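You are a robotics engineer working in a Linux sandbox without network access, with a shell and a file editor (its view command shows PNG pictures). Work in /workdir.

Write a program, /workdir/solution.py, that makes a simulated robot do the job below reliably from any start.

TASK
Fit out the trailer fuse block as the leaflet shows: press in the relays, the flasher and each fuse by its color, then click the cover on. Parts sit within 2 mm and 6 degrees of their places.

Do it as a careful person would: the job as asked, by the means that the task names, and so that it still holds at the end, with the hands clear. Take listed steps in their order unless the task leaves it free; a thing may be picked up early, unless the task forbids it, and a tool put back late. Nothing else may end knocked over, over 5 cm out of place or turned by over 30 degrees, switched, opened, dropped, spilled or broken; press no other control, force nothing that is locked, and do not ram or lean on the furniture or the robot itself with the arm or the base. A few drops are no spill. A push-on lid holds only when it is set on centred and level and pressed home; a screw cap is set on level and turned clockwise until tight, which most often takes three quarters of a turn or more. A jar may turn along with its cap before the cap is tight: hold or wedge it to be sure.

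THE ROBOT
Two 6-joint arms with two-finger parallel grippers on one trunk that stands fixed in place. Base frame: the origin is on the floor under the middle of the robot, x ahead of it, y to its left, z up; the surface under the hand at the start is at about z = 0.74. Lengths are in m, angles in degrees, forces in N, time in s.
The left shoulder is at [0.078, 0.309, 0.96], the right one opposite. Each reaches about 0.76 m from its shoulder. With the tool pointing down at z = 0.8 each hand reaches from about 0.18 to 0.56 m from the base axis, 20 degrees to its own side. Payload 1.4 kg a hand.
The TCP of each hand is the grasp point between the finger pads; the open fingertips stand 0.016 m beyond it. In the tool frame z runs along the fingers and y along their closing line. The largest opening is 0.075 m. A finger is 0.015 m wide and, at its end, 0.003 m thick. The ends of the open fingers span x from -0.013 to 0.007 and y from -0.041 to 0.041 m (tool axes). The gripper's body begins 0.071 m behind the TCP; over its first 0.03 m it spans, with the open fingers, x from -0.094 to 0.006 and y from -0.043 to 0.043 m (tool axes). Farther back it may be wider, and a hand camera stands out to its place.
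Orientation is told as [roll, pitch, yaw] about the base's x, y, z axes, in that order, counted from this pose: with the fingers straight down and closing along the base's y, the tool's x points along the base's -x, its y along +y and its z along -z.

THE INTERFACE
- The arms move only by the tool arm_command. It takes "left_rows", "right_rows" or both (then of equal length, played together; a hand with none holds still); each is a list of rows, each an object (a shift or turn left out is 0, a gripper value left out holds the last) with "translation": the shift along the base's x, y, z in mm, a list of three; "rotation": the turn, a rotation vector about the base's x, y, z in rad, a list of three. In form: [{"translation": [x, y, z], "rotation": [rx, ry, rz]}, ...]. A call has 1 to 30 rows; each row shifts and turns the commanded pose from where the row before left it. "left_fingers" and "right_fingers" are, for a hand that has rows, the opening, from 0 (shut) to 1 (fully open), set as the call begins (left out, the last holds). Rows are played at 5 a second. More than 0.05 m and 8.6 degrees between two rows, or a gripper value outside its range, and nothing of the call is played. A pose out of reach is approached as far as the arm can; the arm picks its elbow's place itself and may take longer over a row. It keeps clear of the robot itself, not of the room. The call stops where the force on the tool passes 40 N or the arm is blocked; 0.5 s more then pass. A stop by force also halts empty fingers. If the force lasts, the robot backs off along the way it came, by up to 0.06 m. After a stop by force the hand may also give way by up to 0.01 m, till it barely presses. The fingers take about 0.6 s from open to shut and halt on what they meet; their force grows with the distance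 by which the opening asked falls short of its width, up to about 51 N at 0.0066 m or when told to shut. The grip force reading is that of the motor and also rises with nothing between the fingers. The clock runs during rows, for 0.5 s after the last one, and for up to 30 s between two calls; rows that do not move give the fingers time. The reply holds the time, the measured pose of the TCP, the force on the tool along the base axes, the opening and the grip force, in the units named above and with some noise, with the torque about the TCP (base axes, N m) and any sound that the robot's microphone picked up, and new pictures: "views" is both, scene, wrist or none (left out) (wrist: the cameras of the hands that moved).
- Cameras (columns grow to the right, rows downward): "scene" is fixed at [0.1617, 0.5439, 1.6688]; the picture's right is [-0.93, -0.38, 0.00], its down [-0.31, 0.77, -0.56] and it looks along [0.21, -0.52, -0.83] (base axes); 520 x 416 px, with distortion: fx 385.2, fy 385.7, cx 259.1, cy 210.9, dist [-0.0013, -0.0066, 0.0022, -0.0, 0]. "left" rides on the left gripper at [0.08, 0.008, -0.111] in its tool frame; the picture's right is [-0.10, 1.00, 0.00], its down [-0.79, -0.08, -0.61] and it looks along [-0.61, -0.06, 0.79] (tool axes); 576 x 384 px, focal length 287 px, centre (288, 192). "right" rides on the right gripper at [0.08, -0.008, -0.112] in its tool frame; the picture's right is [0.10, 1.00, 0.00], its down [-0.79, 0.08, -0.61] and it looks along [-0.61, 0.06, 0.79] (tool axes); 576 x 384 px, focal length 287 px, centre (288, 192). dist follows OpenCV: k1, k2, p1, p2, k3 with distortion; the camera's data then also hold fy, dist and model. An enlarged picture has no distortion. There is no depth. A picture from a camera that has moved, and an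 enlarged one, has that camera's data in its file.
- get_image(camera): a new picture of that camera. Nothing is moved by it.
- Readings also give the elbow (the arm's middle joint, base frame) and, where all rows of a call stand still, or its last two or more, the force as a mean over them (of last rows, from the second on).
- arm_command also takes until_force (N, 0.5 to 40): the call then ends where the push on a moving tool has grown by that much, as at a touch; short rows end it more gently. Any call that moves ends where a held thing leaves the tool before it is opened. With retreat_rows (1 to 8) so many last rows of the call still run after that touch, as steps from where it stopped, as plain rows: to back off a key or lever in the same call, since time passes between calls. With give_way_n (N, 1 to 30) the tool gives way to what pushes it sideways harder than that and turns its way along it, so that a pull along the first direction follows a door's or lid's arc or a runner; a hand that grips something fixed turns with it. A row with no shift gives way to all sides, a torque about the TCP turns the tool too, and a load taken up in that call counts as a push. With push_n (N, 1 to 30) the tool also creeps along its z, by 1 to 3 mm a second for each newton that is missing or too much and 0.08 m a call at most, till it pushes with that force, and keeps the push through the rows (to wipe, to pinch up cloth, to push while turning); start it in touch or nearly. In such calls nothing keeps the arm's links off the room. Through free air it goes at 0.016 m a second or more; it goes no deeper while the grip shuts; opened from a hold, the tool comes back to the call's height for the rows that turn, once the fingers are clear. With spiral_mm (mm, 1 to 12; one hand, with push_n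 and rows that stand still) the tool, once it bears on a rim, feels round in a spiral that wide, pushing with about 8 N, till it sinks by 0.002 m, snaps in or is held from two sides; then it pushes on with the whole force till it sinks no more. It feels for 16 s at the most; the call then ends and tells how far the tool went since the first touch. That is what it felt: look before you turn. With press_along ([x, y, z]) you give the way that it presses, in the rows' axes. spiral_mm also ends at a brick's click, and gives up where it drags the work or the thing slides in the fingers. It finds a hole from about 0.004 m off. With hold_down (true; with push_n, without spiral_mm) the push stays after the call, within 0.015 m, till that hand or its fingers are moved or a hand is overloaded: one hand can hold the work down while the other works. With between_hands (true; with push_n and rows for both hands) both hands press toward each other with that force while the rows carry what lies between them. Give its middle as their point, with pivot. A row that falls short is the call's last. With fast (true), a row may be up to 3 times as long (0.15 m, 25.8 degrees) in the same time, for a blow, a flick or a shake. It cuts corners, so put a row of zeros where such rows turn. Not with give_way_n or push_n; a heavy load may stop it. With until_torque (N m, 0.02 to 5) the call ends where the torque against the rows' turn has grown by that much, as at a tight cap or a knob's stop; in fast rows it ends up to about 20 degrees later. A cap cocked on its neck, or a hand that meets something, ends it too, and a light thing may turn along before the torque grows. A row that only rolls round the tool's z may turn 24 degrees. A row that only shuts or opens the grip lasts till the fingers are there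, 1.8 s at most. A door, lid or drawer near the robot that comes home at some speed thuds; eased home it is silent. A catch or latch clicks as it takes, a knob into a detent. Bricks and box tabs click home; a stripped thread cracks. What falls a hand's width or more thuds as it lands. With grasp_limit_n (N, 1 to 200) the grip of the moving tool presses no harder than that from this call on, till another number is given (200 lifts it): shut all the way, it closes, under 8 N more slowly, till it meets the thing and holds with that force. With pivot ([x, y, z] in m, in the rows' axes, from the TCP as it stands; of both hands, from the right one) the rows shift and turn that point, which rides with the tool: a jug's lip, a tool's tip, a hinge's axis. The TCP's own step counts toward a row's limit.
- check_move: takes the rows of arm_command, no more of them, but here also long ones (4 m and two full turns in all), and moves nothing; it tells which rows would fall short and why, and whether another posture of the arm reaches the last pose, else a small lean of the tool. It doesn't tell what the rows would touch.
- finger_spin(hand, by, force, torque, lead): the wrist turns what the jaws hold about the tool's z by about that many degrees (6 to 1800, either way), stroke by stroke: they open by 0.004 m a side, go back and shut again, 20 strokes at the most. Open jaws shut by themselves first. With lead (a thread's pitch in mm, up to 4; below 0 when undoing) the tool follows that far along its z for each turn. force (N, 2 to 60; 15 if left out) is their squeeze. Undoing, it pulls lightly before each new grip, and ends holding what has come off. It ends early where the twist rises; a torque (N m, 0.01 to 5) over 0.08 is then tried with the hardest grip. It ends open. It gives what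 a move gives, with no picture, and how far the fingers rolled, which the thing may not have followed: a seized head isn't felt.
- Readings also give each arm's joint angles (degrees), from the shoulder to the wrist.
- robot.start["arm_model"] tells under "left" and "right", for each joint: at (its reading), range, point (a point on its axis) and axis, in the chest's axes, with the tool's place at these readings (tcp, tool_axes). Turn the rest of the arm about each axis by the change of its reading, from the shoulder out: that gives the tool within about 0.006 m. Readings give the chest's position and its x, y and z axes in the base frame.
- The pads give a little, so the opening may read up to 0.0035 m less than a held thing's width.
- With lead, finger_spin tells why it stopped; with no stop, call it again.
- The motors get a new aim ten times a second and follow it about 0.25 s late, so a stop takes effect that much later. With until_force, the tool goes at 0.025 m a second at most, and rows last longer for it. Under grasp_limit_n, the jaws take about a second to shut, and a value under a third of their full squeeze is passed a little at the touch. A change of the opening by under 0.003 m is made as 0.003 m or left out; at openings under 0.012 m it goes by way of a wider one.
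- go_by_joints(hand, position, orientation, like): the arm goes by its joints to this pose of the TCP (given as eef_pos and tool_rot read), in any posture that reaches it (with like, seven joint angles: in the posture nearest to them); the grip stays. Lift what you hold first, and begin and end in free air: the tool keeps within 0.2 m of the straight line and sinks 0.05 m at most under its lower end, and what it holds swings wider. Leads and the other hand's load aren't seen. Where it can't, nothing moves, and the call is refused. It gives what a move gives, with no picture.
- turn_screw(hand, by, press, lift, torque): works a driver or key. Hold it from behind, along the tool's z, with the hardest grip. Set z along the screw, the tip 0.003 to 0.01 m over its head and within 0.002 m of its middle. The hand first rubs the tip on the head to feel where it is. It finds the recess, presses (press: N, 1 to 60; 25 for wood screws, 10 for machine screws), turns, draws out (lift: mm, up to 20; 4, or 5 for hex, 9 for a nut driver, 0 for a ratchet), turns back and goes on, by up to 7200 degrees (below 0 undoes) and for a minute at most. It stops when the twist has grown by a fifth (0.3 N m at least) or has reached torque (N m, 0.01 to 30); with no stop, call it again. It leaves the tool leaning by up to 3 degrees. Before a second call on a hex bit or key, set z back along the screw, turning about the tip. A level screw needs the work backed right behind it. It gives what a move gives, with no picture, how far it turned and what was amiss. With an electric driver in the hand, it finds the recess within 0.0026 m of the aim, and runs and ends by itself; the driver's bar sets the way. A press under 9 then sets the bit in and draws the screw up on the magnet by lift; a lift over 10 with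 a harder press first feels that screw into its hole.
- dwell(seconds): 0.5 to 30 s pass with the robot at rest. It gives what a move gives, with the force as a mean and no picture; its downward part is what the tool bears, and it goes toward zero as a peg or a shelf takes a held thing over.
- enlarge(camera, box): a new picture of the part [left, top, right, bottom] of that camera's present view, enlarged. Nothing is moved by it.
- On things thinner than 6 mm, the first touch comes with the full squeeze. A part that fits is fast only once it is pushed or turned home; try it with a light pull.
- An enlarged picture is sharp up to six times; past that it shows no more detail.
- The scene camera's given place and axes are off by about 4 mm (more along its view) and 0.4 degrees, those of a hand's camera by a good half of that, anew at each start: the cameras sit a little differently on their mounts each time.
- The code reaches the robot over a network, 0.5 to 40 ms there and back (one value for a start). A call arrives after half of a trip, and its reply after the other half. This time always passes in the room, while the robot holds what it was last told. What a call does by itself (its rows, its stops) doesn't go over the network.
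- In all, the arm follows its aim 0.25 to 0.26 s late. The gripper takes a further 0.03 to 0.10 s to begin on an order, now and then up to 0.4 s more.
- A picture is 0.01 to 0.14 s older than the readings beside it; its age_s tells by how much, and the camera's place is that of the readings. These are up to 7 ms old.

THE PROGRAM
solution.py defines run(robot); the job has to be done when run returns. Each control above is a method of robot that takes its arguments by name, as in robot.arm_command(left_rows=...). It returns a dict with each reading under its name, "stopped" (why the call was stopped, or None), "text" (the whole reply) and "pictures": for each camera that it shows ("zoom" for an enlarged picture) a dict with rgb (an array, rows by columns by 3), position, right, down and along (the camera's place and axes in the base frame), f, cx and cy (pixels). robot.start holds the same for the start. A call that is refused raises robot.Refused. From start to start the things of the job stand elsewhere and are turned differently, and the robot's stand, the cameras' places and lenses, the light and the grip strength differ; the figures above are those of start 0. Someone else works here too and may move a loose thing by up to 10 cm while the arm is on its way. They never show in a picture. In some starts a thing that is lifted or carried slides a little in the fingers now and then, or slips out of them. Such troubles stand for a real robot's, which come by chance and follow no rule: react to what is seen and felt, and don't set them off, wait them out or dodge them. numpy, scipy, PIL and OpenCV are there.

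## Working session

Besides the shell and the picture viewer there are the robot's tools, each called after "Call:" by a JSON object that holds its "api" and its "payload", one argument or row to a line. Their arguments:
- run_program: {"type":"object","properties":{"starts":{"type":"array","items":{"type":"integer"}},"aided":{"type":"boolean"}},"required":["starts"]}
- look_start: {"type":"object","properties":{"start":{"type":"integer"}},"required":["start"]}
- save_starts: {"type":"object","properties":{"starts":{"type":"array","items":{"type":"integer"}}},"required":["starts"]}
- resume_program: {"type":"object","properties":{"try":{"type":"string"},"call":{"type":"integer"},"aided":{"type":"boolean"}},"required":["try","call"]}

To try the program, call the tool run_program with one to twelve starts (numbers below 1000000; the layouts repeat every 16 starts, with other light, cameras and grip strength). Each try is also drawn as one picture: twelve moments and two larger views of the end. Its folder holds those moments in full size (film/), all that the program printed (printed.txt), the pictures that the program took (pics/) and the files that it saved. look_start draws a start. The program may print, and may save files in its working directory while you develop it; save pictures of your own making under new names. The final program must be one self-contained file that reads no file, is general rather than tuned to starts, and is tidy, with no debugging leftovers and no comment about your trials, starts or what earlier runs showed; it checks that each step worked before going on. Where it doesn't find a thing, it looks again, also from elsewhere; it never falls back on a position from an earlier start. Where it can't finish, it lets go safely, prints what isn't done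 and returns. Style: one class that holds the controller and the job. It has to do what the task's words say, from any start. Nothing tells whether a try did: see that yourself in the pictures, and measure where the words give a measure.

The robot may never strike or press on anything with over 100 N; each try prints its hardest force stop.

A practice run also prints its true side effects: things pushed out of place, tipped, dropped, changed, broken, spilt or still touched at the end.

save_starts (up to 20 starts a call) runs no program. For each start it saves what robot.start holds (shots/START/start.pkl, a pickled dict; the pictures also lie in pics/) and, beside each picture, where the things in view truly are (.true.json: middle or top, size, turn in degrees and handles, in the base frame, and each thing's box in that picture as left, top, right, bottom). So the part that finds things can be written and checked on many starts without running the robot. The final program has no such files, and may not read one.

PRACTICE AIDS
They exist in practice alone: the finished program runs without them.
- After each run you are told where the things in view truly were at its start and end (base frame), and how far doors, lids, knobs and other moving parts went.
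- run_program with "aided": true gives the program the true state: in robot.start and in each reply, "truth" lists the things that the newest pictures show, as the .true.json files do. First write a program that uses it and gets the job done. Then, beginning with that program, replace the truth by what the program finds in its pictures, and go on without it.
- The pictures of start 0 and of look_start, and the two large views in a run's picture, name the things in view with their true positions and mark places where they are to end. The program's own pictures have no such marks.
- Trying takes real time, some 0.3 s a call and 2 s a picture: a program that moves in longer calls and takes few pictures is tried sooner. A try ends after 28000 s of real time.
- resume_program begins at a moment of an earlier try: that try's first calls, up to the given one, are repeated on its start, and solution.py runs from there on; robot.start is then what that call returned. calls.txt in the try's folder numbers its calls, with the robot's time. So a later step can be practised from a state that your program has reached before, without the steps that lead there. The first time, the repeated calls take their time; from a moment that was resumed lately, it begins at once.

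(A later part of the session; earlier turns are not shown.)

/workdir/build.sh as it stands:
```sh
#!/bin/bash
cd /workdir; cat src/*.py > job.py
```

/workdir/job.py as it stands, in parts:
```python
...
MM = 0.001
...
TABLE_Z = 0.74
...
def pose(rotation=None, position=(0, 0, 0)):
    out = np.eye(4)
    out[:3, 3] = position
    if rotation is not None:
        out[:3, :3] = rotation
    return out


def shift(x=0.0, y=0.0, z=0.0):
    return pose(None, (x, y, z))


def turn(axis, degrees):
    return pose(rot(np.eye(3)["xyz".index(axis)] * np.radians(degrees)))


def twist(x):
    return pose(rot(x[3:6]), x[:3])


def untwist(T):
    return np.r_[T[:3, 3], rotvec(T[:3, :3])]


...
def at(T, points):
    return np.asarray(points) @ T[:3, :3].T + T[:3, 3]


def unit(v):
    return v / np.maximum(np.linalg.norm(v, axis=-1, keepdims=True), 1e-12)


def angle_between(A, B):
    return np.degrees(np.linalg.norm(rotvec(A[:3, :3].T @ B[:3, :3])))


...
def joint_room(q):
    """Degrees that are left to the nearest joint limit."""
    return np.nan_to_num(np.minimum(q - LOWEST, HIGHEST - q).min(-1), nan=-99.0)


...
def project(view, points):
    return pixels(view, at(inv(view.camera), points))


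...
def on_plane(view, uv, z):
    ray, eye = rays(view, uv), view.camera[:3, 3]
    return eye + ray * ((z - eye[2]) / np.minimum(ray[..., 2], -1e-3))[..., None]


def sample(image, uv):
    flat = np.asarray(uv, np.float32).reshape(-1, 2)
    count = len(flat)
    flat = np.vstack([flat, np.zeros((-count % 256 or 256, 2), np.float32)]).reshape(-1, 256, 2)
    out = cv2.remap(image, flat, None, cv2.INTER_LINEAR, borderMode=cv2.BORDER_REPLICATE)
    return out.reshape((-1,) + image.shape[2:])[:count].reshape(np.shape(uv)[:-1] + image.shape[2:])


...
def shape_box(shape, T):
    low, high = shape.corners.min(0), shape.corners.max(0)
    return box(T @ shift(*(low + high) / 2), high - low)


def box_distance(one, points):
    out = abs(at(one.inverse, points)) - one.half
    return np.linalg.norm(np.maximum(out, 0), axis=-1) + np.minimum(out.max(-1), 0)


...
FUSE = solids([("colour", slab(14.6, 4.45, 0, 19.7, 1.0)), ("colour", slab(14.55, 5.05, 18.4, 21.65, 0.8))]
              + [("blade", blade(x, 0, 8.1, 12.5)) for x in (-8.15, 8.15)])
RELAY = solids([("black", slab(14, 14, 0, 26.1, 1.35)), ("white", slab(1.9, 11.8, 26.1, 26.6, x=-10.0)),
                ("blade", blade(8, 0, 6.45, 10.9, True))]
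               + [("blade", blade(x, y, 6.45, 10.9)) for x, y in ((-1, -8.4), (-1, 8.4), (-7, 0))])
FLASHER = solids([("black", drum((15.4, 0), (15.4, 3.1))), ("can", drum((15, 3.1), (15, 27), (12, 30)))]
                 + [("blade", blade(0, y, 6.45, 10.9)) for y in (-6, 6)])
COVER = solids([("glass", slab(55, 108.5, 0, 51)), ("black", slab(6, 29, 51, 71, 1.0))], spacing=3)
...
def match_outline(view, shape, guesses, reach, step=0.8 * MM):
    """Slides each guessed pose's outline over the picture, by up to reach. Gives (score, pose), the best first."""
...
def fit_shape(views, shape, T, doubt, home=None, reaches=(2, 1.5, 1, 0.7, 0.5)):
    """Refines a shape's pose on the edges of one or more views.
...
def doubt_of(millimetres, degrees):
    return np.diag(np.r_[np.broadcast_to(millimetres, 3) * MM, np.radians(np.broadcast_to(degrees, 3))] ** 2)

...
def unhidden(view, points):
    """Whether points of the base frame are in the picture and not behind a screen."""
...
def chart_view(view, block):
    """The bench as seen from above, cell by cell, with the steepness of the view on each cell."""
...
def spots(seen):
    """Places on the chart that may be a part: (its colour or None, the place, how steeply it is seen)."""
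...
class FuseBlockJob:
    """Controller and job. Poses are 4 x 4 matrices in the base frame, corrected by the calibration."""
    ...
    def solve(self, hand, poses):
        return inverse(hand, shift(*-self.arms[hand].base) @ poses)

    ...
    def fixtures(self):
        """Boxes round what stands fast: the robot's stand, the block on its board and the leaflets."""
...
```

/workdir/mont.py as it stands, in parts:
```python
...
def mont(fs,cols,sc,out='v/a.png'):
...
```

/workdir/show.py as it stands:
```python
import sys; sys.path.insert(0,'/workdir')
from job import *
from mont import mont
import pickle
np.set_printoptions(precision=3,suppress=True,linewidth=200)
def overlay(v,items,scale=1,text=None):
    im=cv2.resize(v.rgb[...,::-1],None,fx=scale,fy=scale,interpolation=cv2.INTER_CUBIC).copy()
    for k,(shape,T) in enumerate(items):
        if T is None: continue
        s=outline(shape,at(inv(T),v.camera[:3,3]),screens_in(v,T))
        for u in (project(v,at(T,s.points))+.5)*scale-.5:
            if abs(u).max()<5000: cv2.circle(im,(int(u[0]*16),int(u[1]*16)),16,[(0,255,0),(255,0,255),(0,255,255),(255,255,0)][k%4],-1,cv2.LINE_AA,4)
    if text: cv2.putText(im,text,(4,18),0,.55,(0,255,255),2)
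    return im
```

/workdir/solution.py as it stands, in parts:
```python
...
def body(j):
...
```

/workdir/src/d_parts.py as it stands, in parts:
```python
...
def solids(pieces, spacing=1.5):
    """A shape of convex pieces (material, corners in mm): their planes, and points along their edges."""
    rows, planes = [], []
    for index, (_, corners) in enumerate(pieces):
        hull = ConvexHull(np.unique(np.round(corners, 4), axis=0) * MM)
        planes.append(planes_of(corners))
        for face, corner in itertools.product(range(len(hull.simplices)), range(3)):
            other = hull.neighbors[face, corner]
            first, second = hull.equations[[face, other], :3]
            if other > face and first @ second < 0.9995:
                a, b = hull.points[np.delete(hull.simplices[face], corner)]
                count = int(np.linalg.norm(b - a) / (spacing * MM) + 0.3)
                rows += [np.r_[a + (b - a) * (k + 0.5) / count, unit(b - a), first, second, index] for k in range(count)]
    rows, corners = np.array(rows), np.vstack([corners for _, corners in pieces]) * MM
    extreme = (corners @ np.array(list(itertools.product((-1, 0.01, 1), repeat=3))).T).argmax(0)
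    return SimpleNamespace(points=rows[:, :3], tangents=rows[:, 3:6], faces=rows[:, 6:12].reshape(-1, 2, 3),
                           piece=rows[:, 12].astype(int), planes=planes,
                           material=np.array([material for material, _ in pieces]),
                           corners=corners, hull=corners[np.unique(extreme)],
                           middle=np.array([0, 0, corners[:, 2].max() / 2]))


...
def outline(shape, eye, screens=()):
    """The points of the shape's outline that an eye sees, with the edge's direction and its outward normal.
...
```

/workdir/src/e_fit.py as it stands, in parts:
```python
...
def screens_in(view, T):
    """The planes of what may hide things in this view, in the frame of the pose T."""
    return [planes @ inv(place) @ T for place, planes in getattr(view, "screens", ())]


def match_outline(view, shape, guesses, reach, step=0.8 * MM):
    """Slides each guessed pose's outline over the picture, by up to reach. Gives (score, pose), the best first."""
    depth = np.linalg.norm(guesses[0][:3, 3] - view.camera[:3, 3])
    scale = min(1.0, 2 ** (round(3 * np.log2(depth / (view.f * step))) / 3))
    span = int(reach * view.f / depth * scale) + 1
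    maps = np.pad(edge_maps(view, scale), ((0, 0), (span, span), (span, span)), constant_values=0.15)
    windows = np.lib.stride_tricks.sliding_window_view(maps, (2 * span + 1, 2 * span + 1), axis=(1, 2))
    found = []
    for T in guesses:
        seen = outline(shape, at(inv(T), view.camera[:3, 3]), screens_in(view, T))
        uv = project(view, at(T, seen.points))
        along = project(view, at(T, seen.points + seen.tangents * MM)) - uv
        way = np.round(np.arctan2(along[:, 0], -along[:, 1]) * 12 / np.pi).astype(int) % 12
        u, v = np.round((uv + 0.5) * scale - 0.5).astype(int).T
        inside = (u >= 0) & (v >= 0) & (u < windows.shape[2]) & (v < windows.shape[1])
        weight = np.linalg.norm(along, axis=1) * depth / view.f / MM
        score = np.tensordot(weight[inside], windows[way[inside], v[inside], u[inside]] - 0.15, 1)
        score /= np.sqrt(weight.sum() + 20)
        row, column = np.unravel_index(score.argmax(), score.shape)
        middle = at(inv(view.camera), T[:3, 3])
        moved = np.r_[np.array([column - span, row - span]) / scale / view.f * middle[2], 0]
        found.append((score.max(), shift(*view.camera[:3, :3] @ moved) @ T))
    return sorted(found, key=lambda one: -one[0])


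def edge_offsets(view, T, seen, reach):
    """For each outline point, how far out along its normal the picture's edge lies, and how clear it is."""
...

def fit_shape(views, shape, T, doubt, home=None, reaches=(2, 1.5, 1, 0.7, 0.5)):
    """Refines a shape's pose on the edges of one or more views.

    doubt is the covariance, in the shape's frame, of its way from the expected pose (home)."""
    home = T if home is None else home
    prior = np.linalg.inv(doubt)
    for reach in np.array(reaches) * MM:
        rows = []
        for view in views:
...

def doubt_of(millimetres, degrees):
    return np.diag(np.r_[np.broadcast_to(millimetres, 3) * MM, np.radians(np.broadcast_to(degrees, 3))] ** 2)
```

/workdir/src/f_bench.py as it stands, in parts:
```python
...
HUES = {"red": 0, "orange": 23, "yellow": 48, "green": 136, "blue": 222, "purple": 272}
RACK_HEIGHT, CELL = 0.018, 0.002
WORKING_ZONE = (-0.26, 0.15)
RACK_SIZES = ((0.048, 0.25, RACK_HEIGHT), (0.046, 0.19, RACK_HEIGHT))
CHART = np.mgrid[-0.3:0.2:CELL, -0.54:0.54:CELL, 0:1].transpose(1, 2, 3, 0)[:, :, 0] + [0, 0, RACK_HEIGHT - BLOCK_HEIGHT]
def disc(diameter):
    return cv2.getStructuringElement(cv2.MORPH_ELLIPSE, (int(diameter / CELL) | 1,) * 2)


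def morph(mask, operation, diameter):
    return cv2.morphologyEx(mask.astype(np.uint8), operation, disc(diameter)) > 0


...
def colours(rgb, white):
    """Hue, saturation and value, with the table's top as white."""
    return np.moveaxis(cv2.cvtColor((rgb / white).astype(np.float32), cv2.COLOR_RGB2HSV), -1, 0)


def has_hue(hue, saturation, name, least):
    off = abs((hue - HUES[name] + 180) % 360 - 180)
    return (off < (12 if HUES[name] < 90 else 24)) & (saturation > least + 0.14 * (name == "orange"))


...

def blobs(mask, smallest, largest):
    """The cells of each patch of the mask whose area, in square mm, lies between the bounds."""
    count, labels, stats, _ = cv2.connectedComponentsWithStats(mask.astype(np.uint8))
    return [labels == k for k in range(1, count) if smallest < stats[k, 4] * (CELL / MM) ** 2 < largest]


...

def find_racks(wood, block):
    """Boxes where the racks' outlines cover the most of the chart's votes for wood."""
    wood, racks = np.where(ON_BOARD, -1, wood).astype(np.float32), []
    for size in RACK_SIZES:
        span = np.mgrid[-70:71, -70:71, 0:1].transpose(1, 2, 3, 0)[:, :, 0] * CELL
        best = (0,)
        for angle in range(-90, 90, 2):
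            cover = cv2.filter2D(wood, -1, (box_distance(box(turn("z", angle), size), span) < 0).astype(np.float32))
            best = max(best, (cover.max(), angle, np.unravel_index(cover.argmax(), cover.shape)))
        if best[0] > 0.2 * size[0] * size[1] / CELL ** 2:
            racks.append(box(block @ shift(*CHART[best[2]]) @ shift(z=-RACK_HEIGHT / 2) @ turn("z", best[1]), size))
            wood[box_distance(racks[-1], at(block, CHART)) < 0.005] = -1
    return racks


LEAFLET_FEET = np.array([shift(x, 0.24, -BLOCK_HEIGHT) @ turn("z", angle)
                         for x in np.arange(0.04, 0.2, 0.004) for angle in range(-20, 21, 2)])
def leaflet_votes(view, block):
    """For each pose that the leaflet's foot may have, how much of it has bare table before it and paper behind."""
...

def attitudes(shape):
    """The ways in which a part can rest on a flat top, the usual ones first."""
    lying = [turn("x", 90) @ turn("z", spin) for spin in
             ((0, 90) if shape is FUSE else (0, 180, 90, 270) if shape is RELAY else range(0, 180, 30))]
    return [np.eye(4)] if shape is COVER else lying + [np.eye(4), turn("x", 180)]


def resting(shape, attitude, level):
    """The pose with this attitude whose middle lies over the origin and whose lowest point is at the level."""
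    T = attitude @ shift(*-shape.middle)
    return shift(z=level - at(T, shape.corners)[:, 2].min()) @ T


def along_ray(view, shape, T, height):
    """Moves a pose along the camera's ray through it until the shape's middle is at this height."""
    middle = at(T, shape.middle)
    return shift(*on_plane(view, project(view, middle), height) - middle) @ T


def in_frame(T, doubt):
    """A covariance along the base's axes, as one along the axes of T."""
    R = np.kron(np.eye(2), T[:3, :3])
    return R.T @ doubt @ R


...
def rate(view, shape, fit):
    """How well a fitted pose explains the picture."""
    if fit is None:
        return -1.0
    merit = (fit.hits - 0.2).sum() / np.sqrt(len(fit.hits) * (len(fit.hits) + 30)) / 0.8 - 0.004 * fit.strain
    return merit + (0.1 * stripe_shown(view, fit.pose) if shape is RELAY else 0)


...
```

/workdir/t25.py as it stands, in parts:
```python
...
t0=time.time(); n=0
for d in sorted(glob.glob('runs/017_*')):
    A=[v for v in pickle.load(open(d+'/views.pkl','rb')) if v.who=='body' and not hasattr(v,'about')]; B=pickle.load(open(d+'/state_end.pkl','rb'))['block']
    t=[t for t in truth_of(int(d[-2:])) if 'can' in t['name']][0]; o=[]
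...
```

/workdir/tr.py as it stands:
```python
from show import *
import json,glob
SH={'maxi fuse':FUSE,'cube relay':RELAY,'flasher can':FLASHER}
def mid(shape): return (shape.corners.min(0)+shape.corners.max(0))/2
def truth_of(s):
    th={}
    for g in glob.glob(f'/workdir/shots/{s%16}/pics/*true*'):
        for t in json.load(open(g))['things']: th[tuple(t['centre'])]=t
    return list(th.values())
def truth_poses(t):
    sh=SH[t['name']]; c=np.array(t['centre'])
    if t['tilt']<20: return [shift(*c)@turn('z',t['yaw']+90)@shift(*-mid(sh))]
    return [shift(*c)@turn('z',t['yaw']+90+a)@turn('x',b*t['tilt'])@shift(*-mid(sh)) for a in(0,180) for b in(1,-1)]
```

```bash
cd /workdir && cat > t26.py <<'E'
from tr import *
ims=[]
for d in sorted(glob.glob('runs/017_*')):
    A=[v for v in pickle.load(open(d+'/views.pkl','rb')) if v.who=='body' and not hasattr(v,'about')]; B=pickle.load(open(d+'/state_end.pkl','rb'))['block']
    t=[t for t in truth_of(int(d[-2:])) if 'can' in t['name']][0]; P=np.array(t['centre'])
    for v in A:
        c=chart_view(v,B)
        if c is None or unit(v.camera[:3,3]-P)[2]*unhidden(v,P[None])[0]<.7: continue
        u=project(v,P); im=cv2.resize(cv2.getRectSubPix(v.rgb[...,::-1].copy(),(64,64),tuple(map(float,u))),None,fx=1.8,fy=1.8,interpolation=cv2.INTER_CUBIC)
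        ok=any(n is None and np.linalg.norm(on_plane(v,project(v,at(B,p)),P[2]+.005)[:2]-P[:2])<.02 for n,p,s in spots(c))
        cv2.putText(im,d[-2:]+('' if ok else ' MISS'),(1,10),0,.4,(0,255,255)); ims.append(im)
mont(ims,11,1)
E
python3 t26.py
```

```text
(no output)
```

View /workdir/v/a.png

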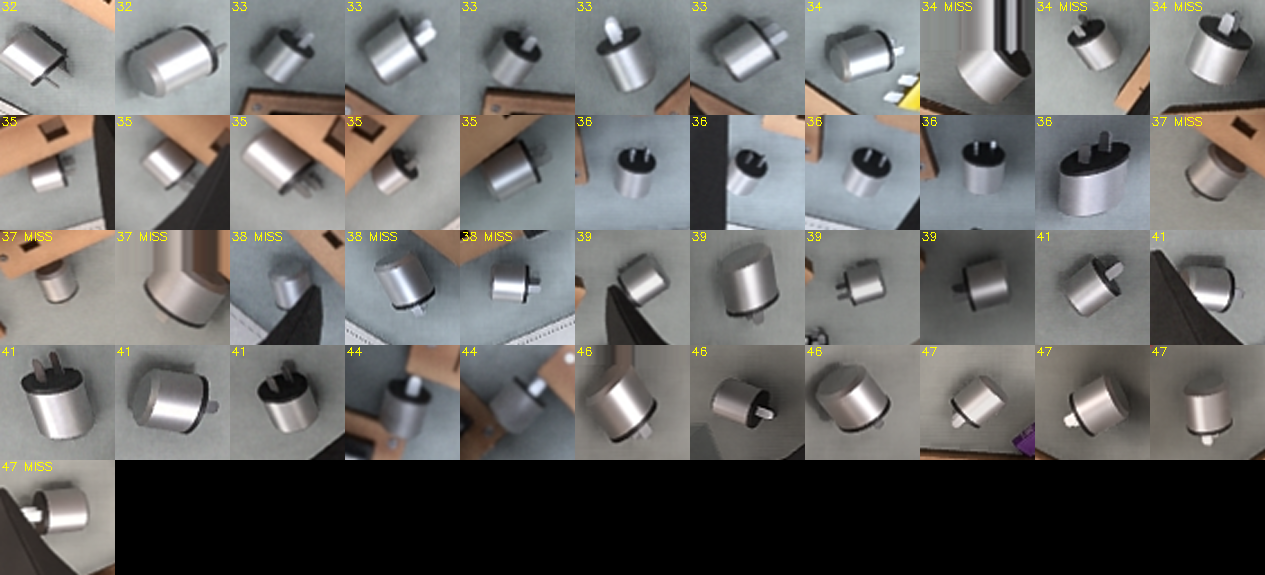

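```bash
cd /workdir && python3 - <<'E'
s=open('src/f_bench.py').read()
a=s.index('def blobs'); b=s.index('def find_racks')
s=s[:a]+'''def spots(seen, part):
    """The places on the chart that look a little like the part, the likeliest first."""
    if part.shape is FUSE:
        sign = has_hue(seen.hue, seen.saturation, part.name, 0.45) & (seen.value > (0.75 if part.name == "orange" else 0.3))
    elif part.shape is FLASHER:
        level = np.log(seen.value + 0.05)
        sign = 4 * abs(level - cv2.GaussianBlur(level, (0, 0), 3)) * (seen.saturation < 0.45) * ~seen.wood
    else:
        sign = morph(seen.value < 0.4, cv2.MORPH_OPEN, 0.008)
    score = cv2.GaussianBlur((sign * (seen.steep > 0.6)).astype(np.float32), (0, 0), 4)
    top = ((score > 0.14) & (score == cv2.dilate(score, disc(0.045)))
           & (CHART[..., 0] > WORKING_ZONE[0]) & (CHART[..., 0] < WORKING_ZONE[1]))
    return CHART[top][np.argsort(-score[top])]


'''+s[b:]
s+='''

def glimpse(view, shape, point):
    """A quick rating, on a wide view, of whether the shape may be near this point; and where its middle then is."""
    rests = [shift(z=TABLE_Z + RACK_HEIGHT * (shape is not COVER))]
    rests += [] if shape is COVER else [resting(shape, turn("x", 90), TABLE_Z)]
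    found = []
    for rest in rests:
        height = at(rest, shape.corners)[:, 2].max() - 0.01
        place = shift(*on_plane(view, project(view, point), height)[:2])
        yaws = range(0, 180, 6) if shape is COVER else range(0, 360, 20)
        T = match_outline(view, shape, [place @ turn("z", yaw) @ rest for yaw in yaws], 0.02, 1.5 * MM)[0][1]
        T = along_ray(view, shape, T, at(rest, shape.middle)[2])
        fit = fit_shape([view], shape, T, in_frame(T, doubt_of((4, 4, 3), (3, 3, 10))), reaches=(4, 2.5, 1.5, 1.5))
        found.append((rate(view, shape, fit), at(fit.pose if fit else T, shape.middle)))
    return max(found, key=lambda one: one[0])
'''
open('src/f_bench.py','w').write(s)
E
./build.sh; cat > t25.py <<'E'
from tr import *
import time,sys
t0=time.time(); n=0
for key,sh in(('can',FLASHER),('relay',RELAY),('cover',COVER)):
  for d in sorted(glob.glob('runs/017_*')):
    A=[v for v in pickle.load(open(d+'/views.pkl','rb')) if v.who=='body' and not hasattr(v,'about')]; B=pickle.load(open(d+'/state_end.pkl','rb'))['block']
    th=[t for t in truth_of(int(d[-2:])) if key in t['name']]; tr_=[[] for t in th]; fa=[]; m_=0
    for v in A:
        c=chart_view(v,B)
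        if c is None: continue
        n+=1
        for p in spots(c,SimpleNamespace(shape=sh)):
            m_+=1; s,m=glimpse(v,sh,at(B,p))
            e=[np.linalg.norm(on_plane(v,project(v,m),t['centre'][2])[:2]-t['centre'][:2]) for t in th]
            (tr_[np.argmin(e)] if min(e)<.025 else fa).append(s)
    f=lambda x:' '.join('%d'%(100*a) for a in sorted(x)[::-1][:5])
    print(key,d[-2:],m_,' ; '.join(map(f,tr_)),'| false',f(fa),sum(np.array(fa)>.2))
print((time.time()-t0)/n)
E
python3 t25.py
```

```text
can 32 233 16 13 7 0 | false 47 31 29 29 29 15
can 33 232 31 26 19 5 0 | false 33 32 30 30 29 21
can 34 221 38 38 36 23 2 | false 32 31 30 30 29 17
can 35 202 22 20 15 6 6 | false 32 28 27 27 25 20
can 36 186 27 23 19 16 15 | false 37 33 29 29 29 18
can 37 203 34 21 -2 | false 30 27 25 24 24 9
can 38 227 36 20 10 0 | false 34 33 28 27 27 18
can 39 249 47 45 30 22 20 | false 43 38 34 34 34 25
can 41 196 52 33 8 5 0 | false 39 27 26 23 22 9
can 44 169 17 17 11 | false 44 42 38 35 29 17
can 46 177 48 25 4 | false 37 35 27 25 25 20
can 47 181 33 20 15 0 | false 28 23 22 22 20 7
relay 32 59 39 37 23 ; 60 | false 33 23 23 22 22 6
relay 33 31 17 5 -7 ; 38 29 26 20 | false 34 26 26 26 24 6
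relay 34 70 28 25 16 10 ; 56 46 46 42 | false 25 21 20 20 19 4
relay 35 36 37 26 16 13 8 ; 32 31 25 21 | false 48 25 22 21 19 4
relay 36 87 46 37 36 ; 19 17 15 | false 30 24 23 23 19 4
relay 37 180 28 27 23 4 ; 22 21 | false 28 28 28 28 28 31
relay 38 28 49 44 41 41 ; 54 52 52 45 | false 27 26 26 25 24 5
relay 39 91 29 13 2 ; 38 33 32 30 20 | false 30 28 28 22 20 5
relay 41 166 60 52 44 43 ; 60 49 46 | false 34 23 23 23 22 71
relay 44 30 21 ; 21 18 11 9 | false 55 45 31 22 19 4
relay 46 30 49 42 27 11 ; 39 36 17 17 | false 25 21 18 18 18 2
relay 47 108 38 34 ; 54 48 45 | false 26 22 19 14 13 2
cover 32 59 57 51 43 22 | false 30 12 11 7 7 1
cover 33 31 59 57 55 54 48 | false 22 18 16 14 9 1
cover 34 70 54 49 45 | false 56 17 17 16 14 1
cover 35 36 44 34 33 | false 26 20 19 16 15 2
cover 36 87 58 49 48 | false 30 20 18 14 11 2
cover 37 180 58 53 48 18 | false 23 23 18 17 16 2
cover 38 28 60 52 | false 28 25 22 20 18 4
cover 39 91 32 28 | false 31 20 17 17 17 2
cover 41 166 53 42 38 37 | false 15 14 14 14 14 0
cover 44 30 56 51 50 50 42 | false 19 17 15 14 9 0
cover 46 30 63 43 33 | false 39 28 24 11 5 3
cover 47 108 62 48 | false 48 47 23 10 10 3
1.2647154712418553
```

```bash
cd /workdir && python3 - <<'E'
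s=open('src/f_bench.py').read()
a=s.index('def spots'); b=s.index('def find_racks')
s=s[:a]+'''def blurred(cells, width):
    return cv2.GaussianBlur(cells.astype(np.float32), (0, 0), width / CELL)


def signs_of(part, seen):
    """How much each cell of a chart looks like the part."""
    if part.shape is FUSE:
        return has_hue(seen.hue, seen.saturation, part.name, 0.45) & (seen.value > (0.75 if part.name == "orange" else 0.3))
    if part.shape is FLASHER:
        level = np.log(seen.value + 0.05)
        return 3 * abs(level - blurred(level, 0.006)) * (seen.saturation < 0.45) * ~seen.wood
    return morph(seen.value < 0.4, cv2.MORPH_OPEN, 0.008)


def merged(charts, layers):
    """The mean of one layer of each chart, in which the steep views count most."""
    weights = [seen.steep ** 6 for seen in charts]
    return sum(w * layer for w, layer in zip(weights, layers)) / np.maximum(sum(weights), 0.1)


def spots(part, charts, taken):
    """The places on the charts that look a little like the part, the likeliest first."""
    bench = blurred(merged(charts, [seen.bare | seen.wood for seen in charts]), 0.025)
    signs = merged(charts, [signs_of(part, seen) for seen in charts]) * np.where(taken, 0.25, 1)
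    score = blurred(signs, 0.009) * np.clip(bench / 0.5, 0.3, 1)
    top = (score > 0.025) & (score == cv2.dilate(score, disc(0.045))) & (CHART[..., 0] < 0.15)
    return CHART[top][np.argsort(-score[top])]


'''+s[b:]
s=s[:s.index('\n\ndef glimpse')]
s=s.replace('WORKING_ZONE = (-0.26, 0.15)\n','')
open('src/f_bench.py','w').write(s)
E
./build.sh; cat > t25.py <<'E'
from tr import *
import time,sys
t0=time.time(); n=0
for d in sorted(glob.glob('runs/017_*')):
    A=[v for v in pickle.load(open(d+'/views.pkl','rb')) if v.who=='body' and not hasattr(v,'about')]; B=pickle.load(open(d+'/state_end.pkl','rb'))['block']
    C=[c for c in(chart_view(v,B) for v in A) if c]
    j=FuseBlockJob.__new__(FuseBlockJob); j.block=B; j.leaflet=B@LEAFLET_FEET[sum(leaflet_votes(v,B) for v in A).argmax()]
    racks=find_racks(merged(C,[np.where(c.wood,1,-.5*c.bare) for c in C]),B); cells=at(B,CHART)
    known=j.fixtures()[3:]; th=[t for t in truth_of(int(d[-2:])) if 'leaf' not in t['name']]; o=[]
    for key,sh,names in(('maxi',FUSE,list(HUES)),('cover',COVER,[0]),('relay',RELAY,[0]),('can',FLASHER,[0])):
        T=[t for t in th if key in t['name']]
        taken=np.any([box_distance(b,cells)<.012 for b in known+(racks if sh is FLASHER else [])],0)
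        for nm in names:
            P=at(B,spots(SimpleNamespace(shape=sh,name=nm),C,taken))
            if not len(P): o.append('NONE'); continue
            D=np.array([np.linalg.norm(P[:,:2]-t['centre'][:2],axis=1) for t in T])*1000
            if sh is FUSE: o.append('%.0f/%d'%(D[:,0].min(),len(P)))
            else: o.append(key+' '+','.join('#%d:%.0f'%(np.argmax(r<(45 if sh is COVER else 25)) if r.min()<(45 if sh is COVER else 25) else -1,r.min()) for r in D)+'/%d'%len(P))
        known+=[shape_box(sh,truth_poses(t)[0] if sh is not COVER else shift(*t['centre'][:2],.74)@turn('z',t['yaw']+90)) for t in T]
    print(d[-2:],*o)
E
python3 t25.py
```

```text
32 4/1 7/1 9/5 7/1 14/1 9/1 cover #2:38/15 relay #0:2,#1:9/14 can #2:8/67
33 4/1 7/1 10/4 11/1 9/1 12/1 cover #7:24/17 relay #0:6,#1:8/17 can #0:11/77
34 12/1 13/1 18/3 15/1 11/1 1/1 cover #5:18/17 relay #0:7,#1:12/16 can #0:18/63
35 10/1 6/1 15/5 11/1 11/1 10/1 cover #3:15/14 relay #2:9,#1:7/14 can #2:3/60
36 4/1 4/1 11/2 4/1 9/1 14/1 cover #2:18/12 relay #1:17,#0:13/12 can #0:12/57
37 10/1 9/1 12/5 7/1 8/1 3/1 cover #1:30/19 relay #2:16,#11:18/18 can #5:7/67
38 13/1 10/1 10/5 6/1 2/1 16/1 cover #4:8/16 relay #0:10,#4:8/16 can #1:8/69
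39 2/1 7/1 5/5 4/1 10/1 7/1 cover #11:4/19 relay #3:15,#4:2/19 can #0:4/70
41 4/1 7/1 3/7 2/1 10/1 8/1 cover #2:40/16 relay #1:5,#0:5/16 can #0:10/61
44 8/1 7/1 8/3 4/1 5/1 11/1 cover #2:19/18 relay #6:7,#1:12/18 can #6:5/61
46 9/1 21/2 3/2 4/1 4/1 5/1 cover #1:27/41 relay #-1:26,#1:7/41 can #0:7/64
47 4/1 10/1 8/5 5/1 5/1 8/1 cover #2:21/15 relay #0:9,#1:5/15 can #1:11/61
```

```bash
cd /workdir && python3 - <<'E'
s=open('src/f_bench.py').read()
a=s.index('def signs_of'); b=s.index('def find_racks')
s=s[:a]+'''def signs_of(part, seen):
    """How much each cell of a chart looks like the part."""
    if part.shape is FUSE:
        return has_hue(seen.hue, seen.saturation, part.colour, 0.45) & (seen.value > (0.75 if part.colour == "orange" else 0.3))
    if part.shape is FLASHER:
        level = np.log(seen.value + 0.05)
        return 3 * abs(level - blurred(level, 0.006)) * (seen.saturation < 0.45) * ~seen.wood
    if part.shape is COVER:
        return morph((seen.value < 0.8) & (seen.saturation < 0.3), cv2.MORPH_OPEN, 0.03)
    return morph(seen.value < 0.4, cv2.MORPH_OPEN, 0.008)


def merged(charts, layers):
    """The mean of one layer of each chart, in which the steep views count most."""
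    weights = [seen.steep ** 6 for seen in charts]
    return sum(w * layer for w, layer in zip(weights, layers)) / np.maximum(sum(weights), 0.1)


def spots(part, charts, taken):
    """The places on the charts that look a little like the part, the likeliest first."""
    bench = blurred(merged(charts, [seen.bare | seen.wood for seen in charts]), 0.025)
    signs = merged(charts, [signs_of(part, seen) for seen in charts]) * np.where(taken, 0.25, 1)
    score = blurred(signs, 0.04 if part.shape is COVER else 0.009) * np.clip(bench / 0.5, 0.2, 1) ** (part.shape is not COVER)
    top = (score > 0.025) & (score == cv2.dilate(score, disc(0.045))) & (abs(CHART[..., 0] + 0.05) < 0.2)
    return CHART[top][np.argsort(-score[top])]


'''+s[b:]
a=s.index('def attitudes')
s=s[:a]+'''def attitudes(shape, whole=False):
    """The ways in which a part can rest on a flat top; those that look alike only once, unless whole."""
    spins = range(0, 360 if whole or shape is RELAY else 180, 30 if shape is FLASHER else 90)
    lying = [turn("x", 90) @ turn("z", spin) for spin in spins]
    return [np.eye(4)] if shape is COVER else lying + [np.eye(4), turn("x", 180)]


def resting(shape, attitude, level):
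    """The pose with this attitude whose middle lies over the origin and whose lowest point is at the level."""
    T = attitude @ shift(*-shape.middle)
    return shift(z=level - at(T, shape.corners)[:, 2].min()) @ T


def along_ray(view, shape, T, height):
    """Moves a pose along the camera's ray through it until the shape's middle is at this height."""
    middle = at(T, shape.middle)
    return shift(*on_plane(view, project(view, middle), height) - middle) @ T


def in_frame(T, doubt):
    """A covariance along the base's axes, as one along the axes of T."""
    R = np.kron(np.eye(2), T[:3, :3])
    return R.T @ doubt @ R


def looks_like(view, part, T):
    """Whether the picture has the part's colour within its body."""
    shape = part.shape
    grid = np.mgrid[-1:1:5j, -1:1:5j, -1:1:5j].reshape(3, -1).T
    points = at(T, shape.middle + grid * np.r_[0.55 * shape.corners.max(0)[:2], 0.6 * shape.middle[2]])
    points = points[unhidden(view, points)]
    if len(points) < 10:
        return False
    hue, saturation, value = colours(sample(view.rgb, project(view, points))[None] + 3.0, view.white)[:, 0]
    if shape is FUSE:
        return has_hue(hue, saturation, part.colour, 0.3).mean() > 0.35
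    return np.median(saturation) < 0.4 and (shape is not RELAY or np.percentile(value, 35) < 0.6)


def stripe_shown(view, T):
    """How much brighter a relay's head is at its stripe than at its other three sides, if the head is seen."""
    line = np.linspace([-10, -9, 26.6], [-10, 9, 26.6], 9) * MM
    points = [at(T @ turn("z", spin), line) for spin in (0, 90, 180, 270)]
    if T[:3, 2] @ unit(view.camera[:3, 3] - points[0][4]) < 0.2:
        return 0.0
    light = [np.percentile(sample(view.rgb, project(view, p[shown])).mean(1), 30) if shown.sum() > 3 else np.nan
             for p in points for shown in [unhidden(view, p)]]
    return float(np.clip(np.nan_to_num(np.log((light[0] + 10) / (np.fmax.reduce(light[1:]) + 10))), -1, 1))


def best_fit(view, part, tries):
    """Fits the part from each (start, expected pose, doubt) and keeps the fit that explains the picture best."""
    reaches = (4, 2, 1.5, 1) if part.shape is COVER else (2, 1.5, 1, 0.6)
    fits = [fit_shape(view, part.shape, start, doubt, home, reaches) for start, home, doubt in tries]
    fits = [fit for fit in fits if fit and looks_like(view, part, fit.pose)]
    for fit in fits:
        count = len(fit.hits)
        fit.rating = ((fit.hits - 0.2).sum() / np.sqrt(count * (count + 30)) / 0.8 - 0.004 * fit.strain
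                      + (0.1 * stripe_shown(view, fit.pose) if part.shape is RELAY else 0))
    return max(fits, key=lambda fit: fit.rating, default=None)


def recognise(view, part, point, levels, reach):
    """The best fit of a part that rests, in any attitude, near a point of the picture on one of the levels."""
    shape, found = part.shape, []
    rests = [resting(shape, attitude, level) for attitude in attitudes(shape) for level in levels]
    rests += [shift(z=level) for level in levels if level > TABLE_Z + 0.015 and shape is not COVER]
    for rest in rests:
        height = at(rest, shape.middle)[2]
        place = shift(*on_plane(view, project(view, point), height)[:2])
        yaws = range(0, 180, 3) if shape is COVER else range(0, 360, 12)
        matches = sorted(match_outline(view, shape, [place @ turn("z", yaw) @ rest for yaw in yaws], reach),
                         key=lambda match: -match[0])
        found += [(score, along_ray(view, shape, T, height)) for score, T in matches[:3]]
    starts = [T for _, T in sorted(found, key=lambda match: -match[0])[:8]]
    return best_fit(view, part, [(T, T, in_frame(T, doubt_of((4, 4, 2.5), (4, 4, 10)))) for T in starts])


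def track(view, part, T, doubt, reach):
    """The best fit of a part that is expected at the pose T, with a covariance along its own axes."""
    shape, tries = part.shape, []
    variances, axes = np.linalg.eigh(doubt[3:, 3:] * np.outer([1, 1, shape is not FLASHER], [1, 1, shape is not FLASHER]))
    steps = np.arange(-2, 2.1, 0.5) if variances[2] > np.radians(2.5) ** 2 else [0]
    tilts = [shift(*shape.middle) @ pose(rot(axes[:, 2] * np.sqrt(variances[2]) * k)) @ shift(*-shape.middle) for k in steps]
    for spin in (0, 90, 180, 270) if shape is RELAY and reach > 0.006 else (0,):
        spun = turn("z", spin)
        matches = match_outline(view, shape, [T @ tilt @ spun for tilt in tilts], reach)
        tries += [(start, T @ spun, in_frame(spun, doubt)) for _, start in sorted(matches, key=lambda match: -match[0])[:2]]
    return best_fit(view, part, tries + [(T, T, doubt)])
'''
open('src/f_bench.py','w').write(s)

s=open('src/e_fit.py').read()
s=s.replace('''def match_outline(view, shape, guesses, reach, step=0.8 * MM):
    """Slides each guessed pose's outline over the picture, by up to reach. Gives (score, pose), the best first."""
''','''def match_outline(view, shape, guesses, reach):
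    """Slides each guessed pose's outline over the picture, by up to reach. Gives (score, pose) for each."""
    step = (2.5 if shape is COVER else 0.8) * MM
''').replace("    return sorted(found, key=lambda one: -one[0])\n","    return found\n")
a=s.index('def fit_shape'); b=s.index('def doubt_of')
s=s[:a]+'''def fit_shape(view, shape, T, doubt, home, reaches):
    """Refines a shape's pose on a picture's edges.

    doubt is the covariance, in the shape's frame, of its way from the expected pose (home)."""
    prior, eye = np.linalg.inv(doubt), view.camera[:3, 3]
    for reach in np.array(reaches) * MM:
        seen = outline(shape, at(inv(T), eye), screens_in(view, T))
        if len(seen.points) < 15:
            return None
        offset, clear, inside = edge_offsets(view, T, seen, reach)
        found = at(T, seen.points + seen.normals * offset[:, None])
        planes = unit(np.cross(found - eye, seen.tangents @ T[:3, :3].T))
        points, planes, clear = seen.points[inside], planes[inside], clear[inside]
        if len(points) < 15:
            return None
        for k in range(5):
            local = planes @ T[:3, :3]
            miss = ((at(T, points) - eye) * planes).sum(1)
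            J = np.c_[local, np.cross(points, local)]
            weight = clear / (1 + (miss / (reach * (0.8 if k < 2 else 0.5))) ** 2) ** 2 / (0.4 * MM) ** 2
            information = J.T @ (J * weight[:, None]) + prior
            T = T @ twist(-np.linalg.solve(information, J.T @ (weight * miss) + prior @ untwist(inv(home) @ T)))
    away = untwist(inv(home) @ T)
    return SimpleNamespace(pose=T, spread=np.linalg.inv(information), strain=away @ prior @ away,
                           hits=clear * np.exp(-0.5 * (miss / (0.4 * reach)) ** 2))


'''+s[b:]
open('src/e_fit.py','w').write(s)

s=open('src/d_parts.py').read()
s=s.replace('''                           corners=corners, hull=corners[np.unique(extreme)],
''','''                           corners=corners, hull=corners[np.unique(extreme)], pins=-corners[:, 2].min(),
''')
open('src/d_parts.py','w').write(s)

open('src/g_grasp.py','w').write('''
# ---------------------------------------------------------------- grasps

TIP = np.array([-0.0007, 0, 0.016])         # the middle between the fingers' ends, in the tool's frame
UP = np.array([0, 0, 1.0])
HOVER = 0.045


def grasp(spin, lean, beyond, height, tilt=0):
    """The tool's pose in a part's frame. With no lean it comes from the head; at -90 from a side, camera to the head."""
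    return (turn("z", spin) @ shift(beyond * MM, 0, height * MM) @ turn("y", -lean) @ turn("x", tilt) @ DOWN
            @ shift(*-TIP))


def grasps_of(shape):
    """All grasps of a shape: their poses, widths and costs, and whether they leave the pins free to go in."""
    rows = []
    half = np.ptp(shape.corners, axis=0) / 2 / MM
    for spin in range(0, 360, 15 if shape is FLASHER else 90):
        width, thick = (15, 15) if shape is FLASHER else half[:2] if spin % 180 else half[1::-1]
        if shape is COVER:
            rows += [(grasp(spin, lean, 0, 56), 12 if spin % 180 else 58, abs(lean - 5) / 15 + (spin % 180) / 60, True)
                     for lean in (-30, -15, 0, 10, 20, 30, 45)]
            continue
        best, height = (20, 8) if shape is FUSE else (25, 10) if shape is RELAY else (30, 11)
        for lean in (-55, -45, -30, -15, 0, 10, 20, 30, 40, 48, 55):
            rows.append((grasp(spin, lean, 0, height), 2 * width, ((lean - best) / 22) ** 2 + 3 * (thick < 6), True))
        for lean, tilt in itertools.product((-125, -110, -100, -90, -80, -70, 75, 90, 105, 115, 125, 135), (0, -8, 8)):
            deep = min(6, thick - 1.3 - 6.3 * abs(np.cos(np.radians(lean))) - (width + 7) * np.radians(abs(tilt)) * 0)
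            rows.append((grasp(spin, lean, np.sign(lean) * deep, 7, tilt), 2 * width,
                         (abs(abs(lean) - 90) / 25) ** 2 + (lean > 0) + abs(tilt) / 3, False))
    poses, widths, costs, by_head = map(np.array, zip(*rows))
    return SimpleNamespace(poses=poses, widths=widths * MM, costs=costs, by_head=by_head)


for one in (FUSE, RELAY, FLASHER, COVER):
    one.grasps = grasps_of(one)


def posture_costs(q):
    """How near a posture is to the joints' limits and to full stretch; infinite if it leaves no room to adjust."""
    room = joint_room(q)
    return np.where((room > 2) & (q[..., 2] > 30), 6 / np.maximum(room, 1) + np.maximum(50 - q[..., 2], 0) / 8, np.inf)


def squared_up(shape, held):
    """A part's pose in the tool's frame once the shutting fingers have centred and aligned it."""
    across = held[1, :3] * [1, 1, 0]
    if shape is not FLASHER:
        across = np.where(abs(across) == abs(across).max(), across, 0)
    pinch = np.array([0, 0, at(inv(held), TIP - [0, 0, 0.005])[2]])
    turned = rot(np.cross(held[:3, :3] @ unit(across), [0, 1, 0])) @ held[:3, :3]
    return pose(turned, at(held, pinch) * [1, 0, 1] - turned @ pinch)


def nearest_twin(shape, T, like):
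    """Of the poses in which the part looks the same as at T, the one nearest to another pose."""
    twins = [T] if shape is RELAY else [T, T @ turn("z", 180)]
    return min(twins, key=lambda twin: angle_between(twin, like))
''')
E
grep -n "TIP = " src/*.py
```

```text
src/g_grasp.py:4:TIP = np.array([-0.0007, 0, 0.016])         # the middle between the fingers' ends, in the tool's frame
src/m_core.py:7:TIP = np.array([-0.0007, 0, 0.016])
```

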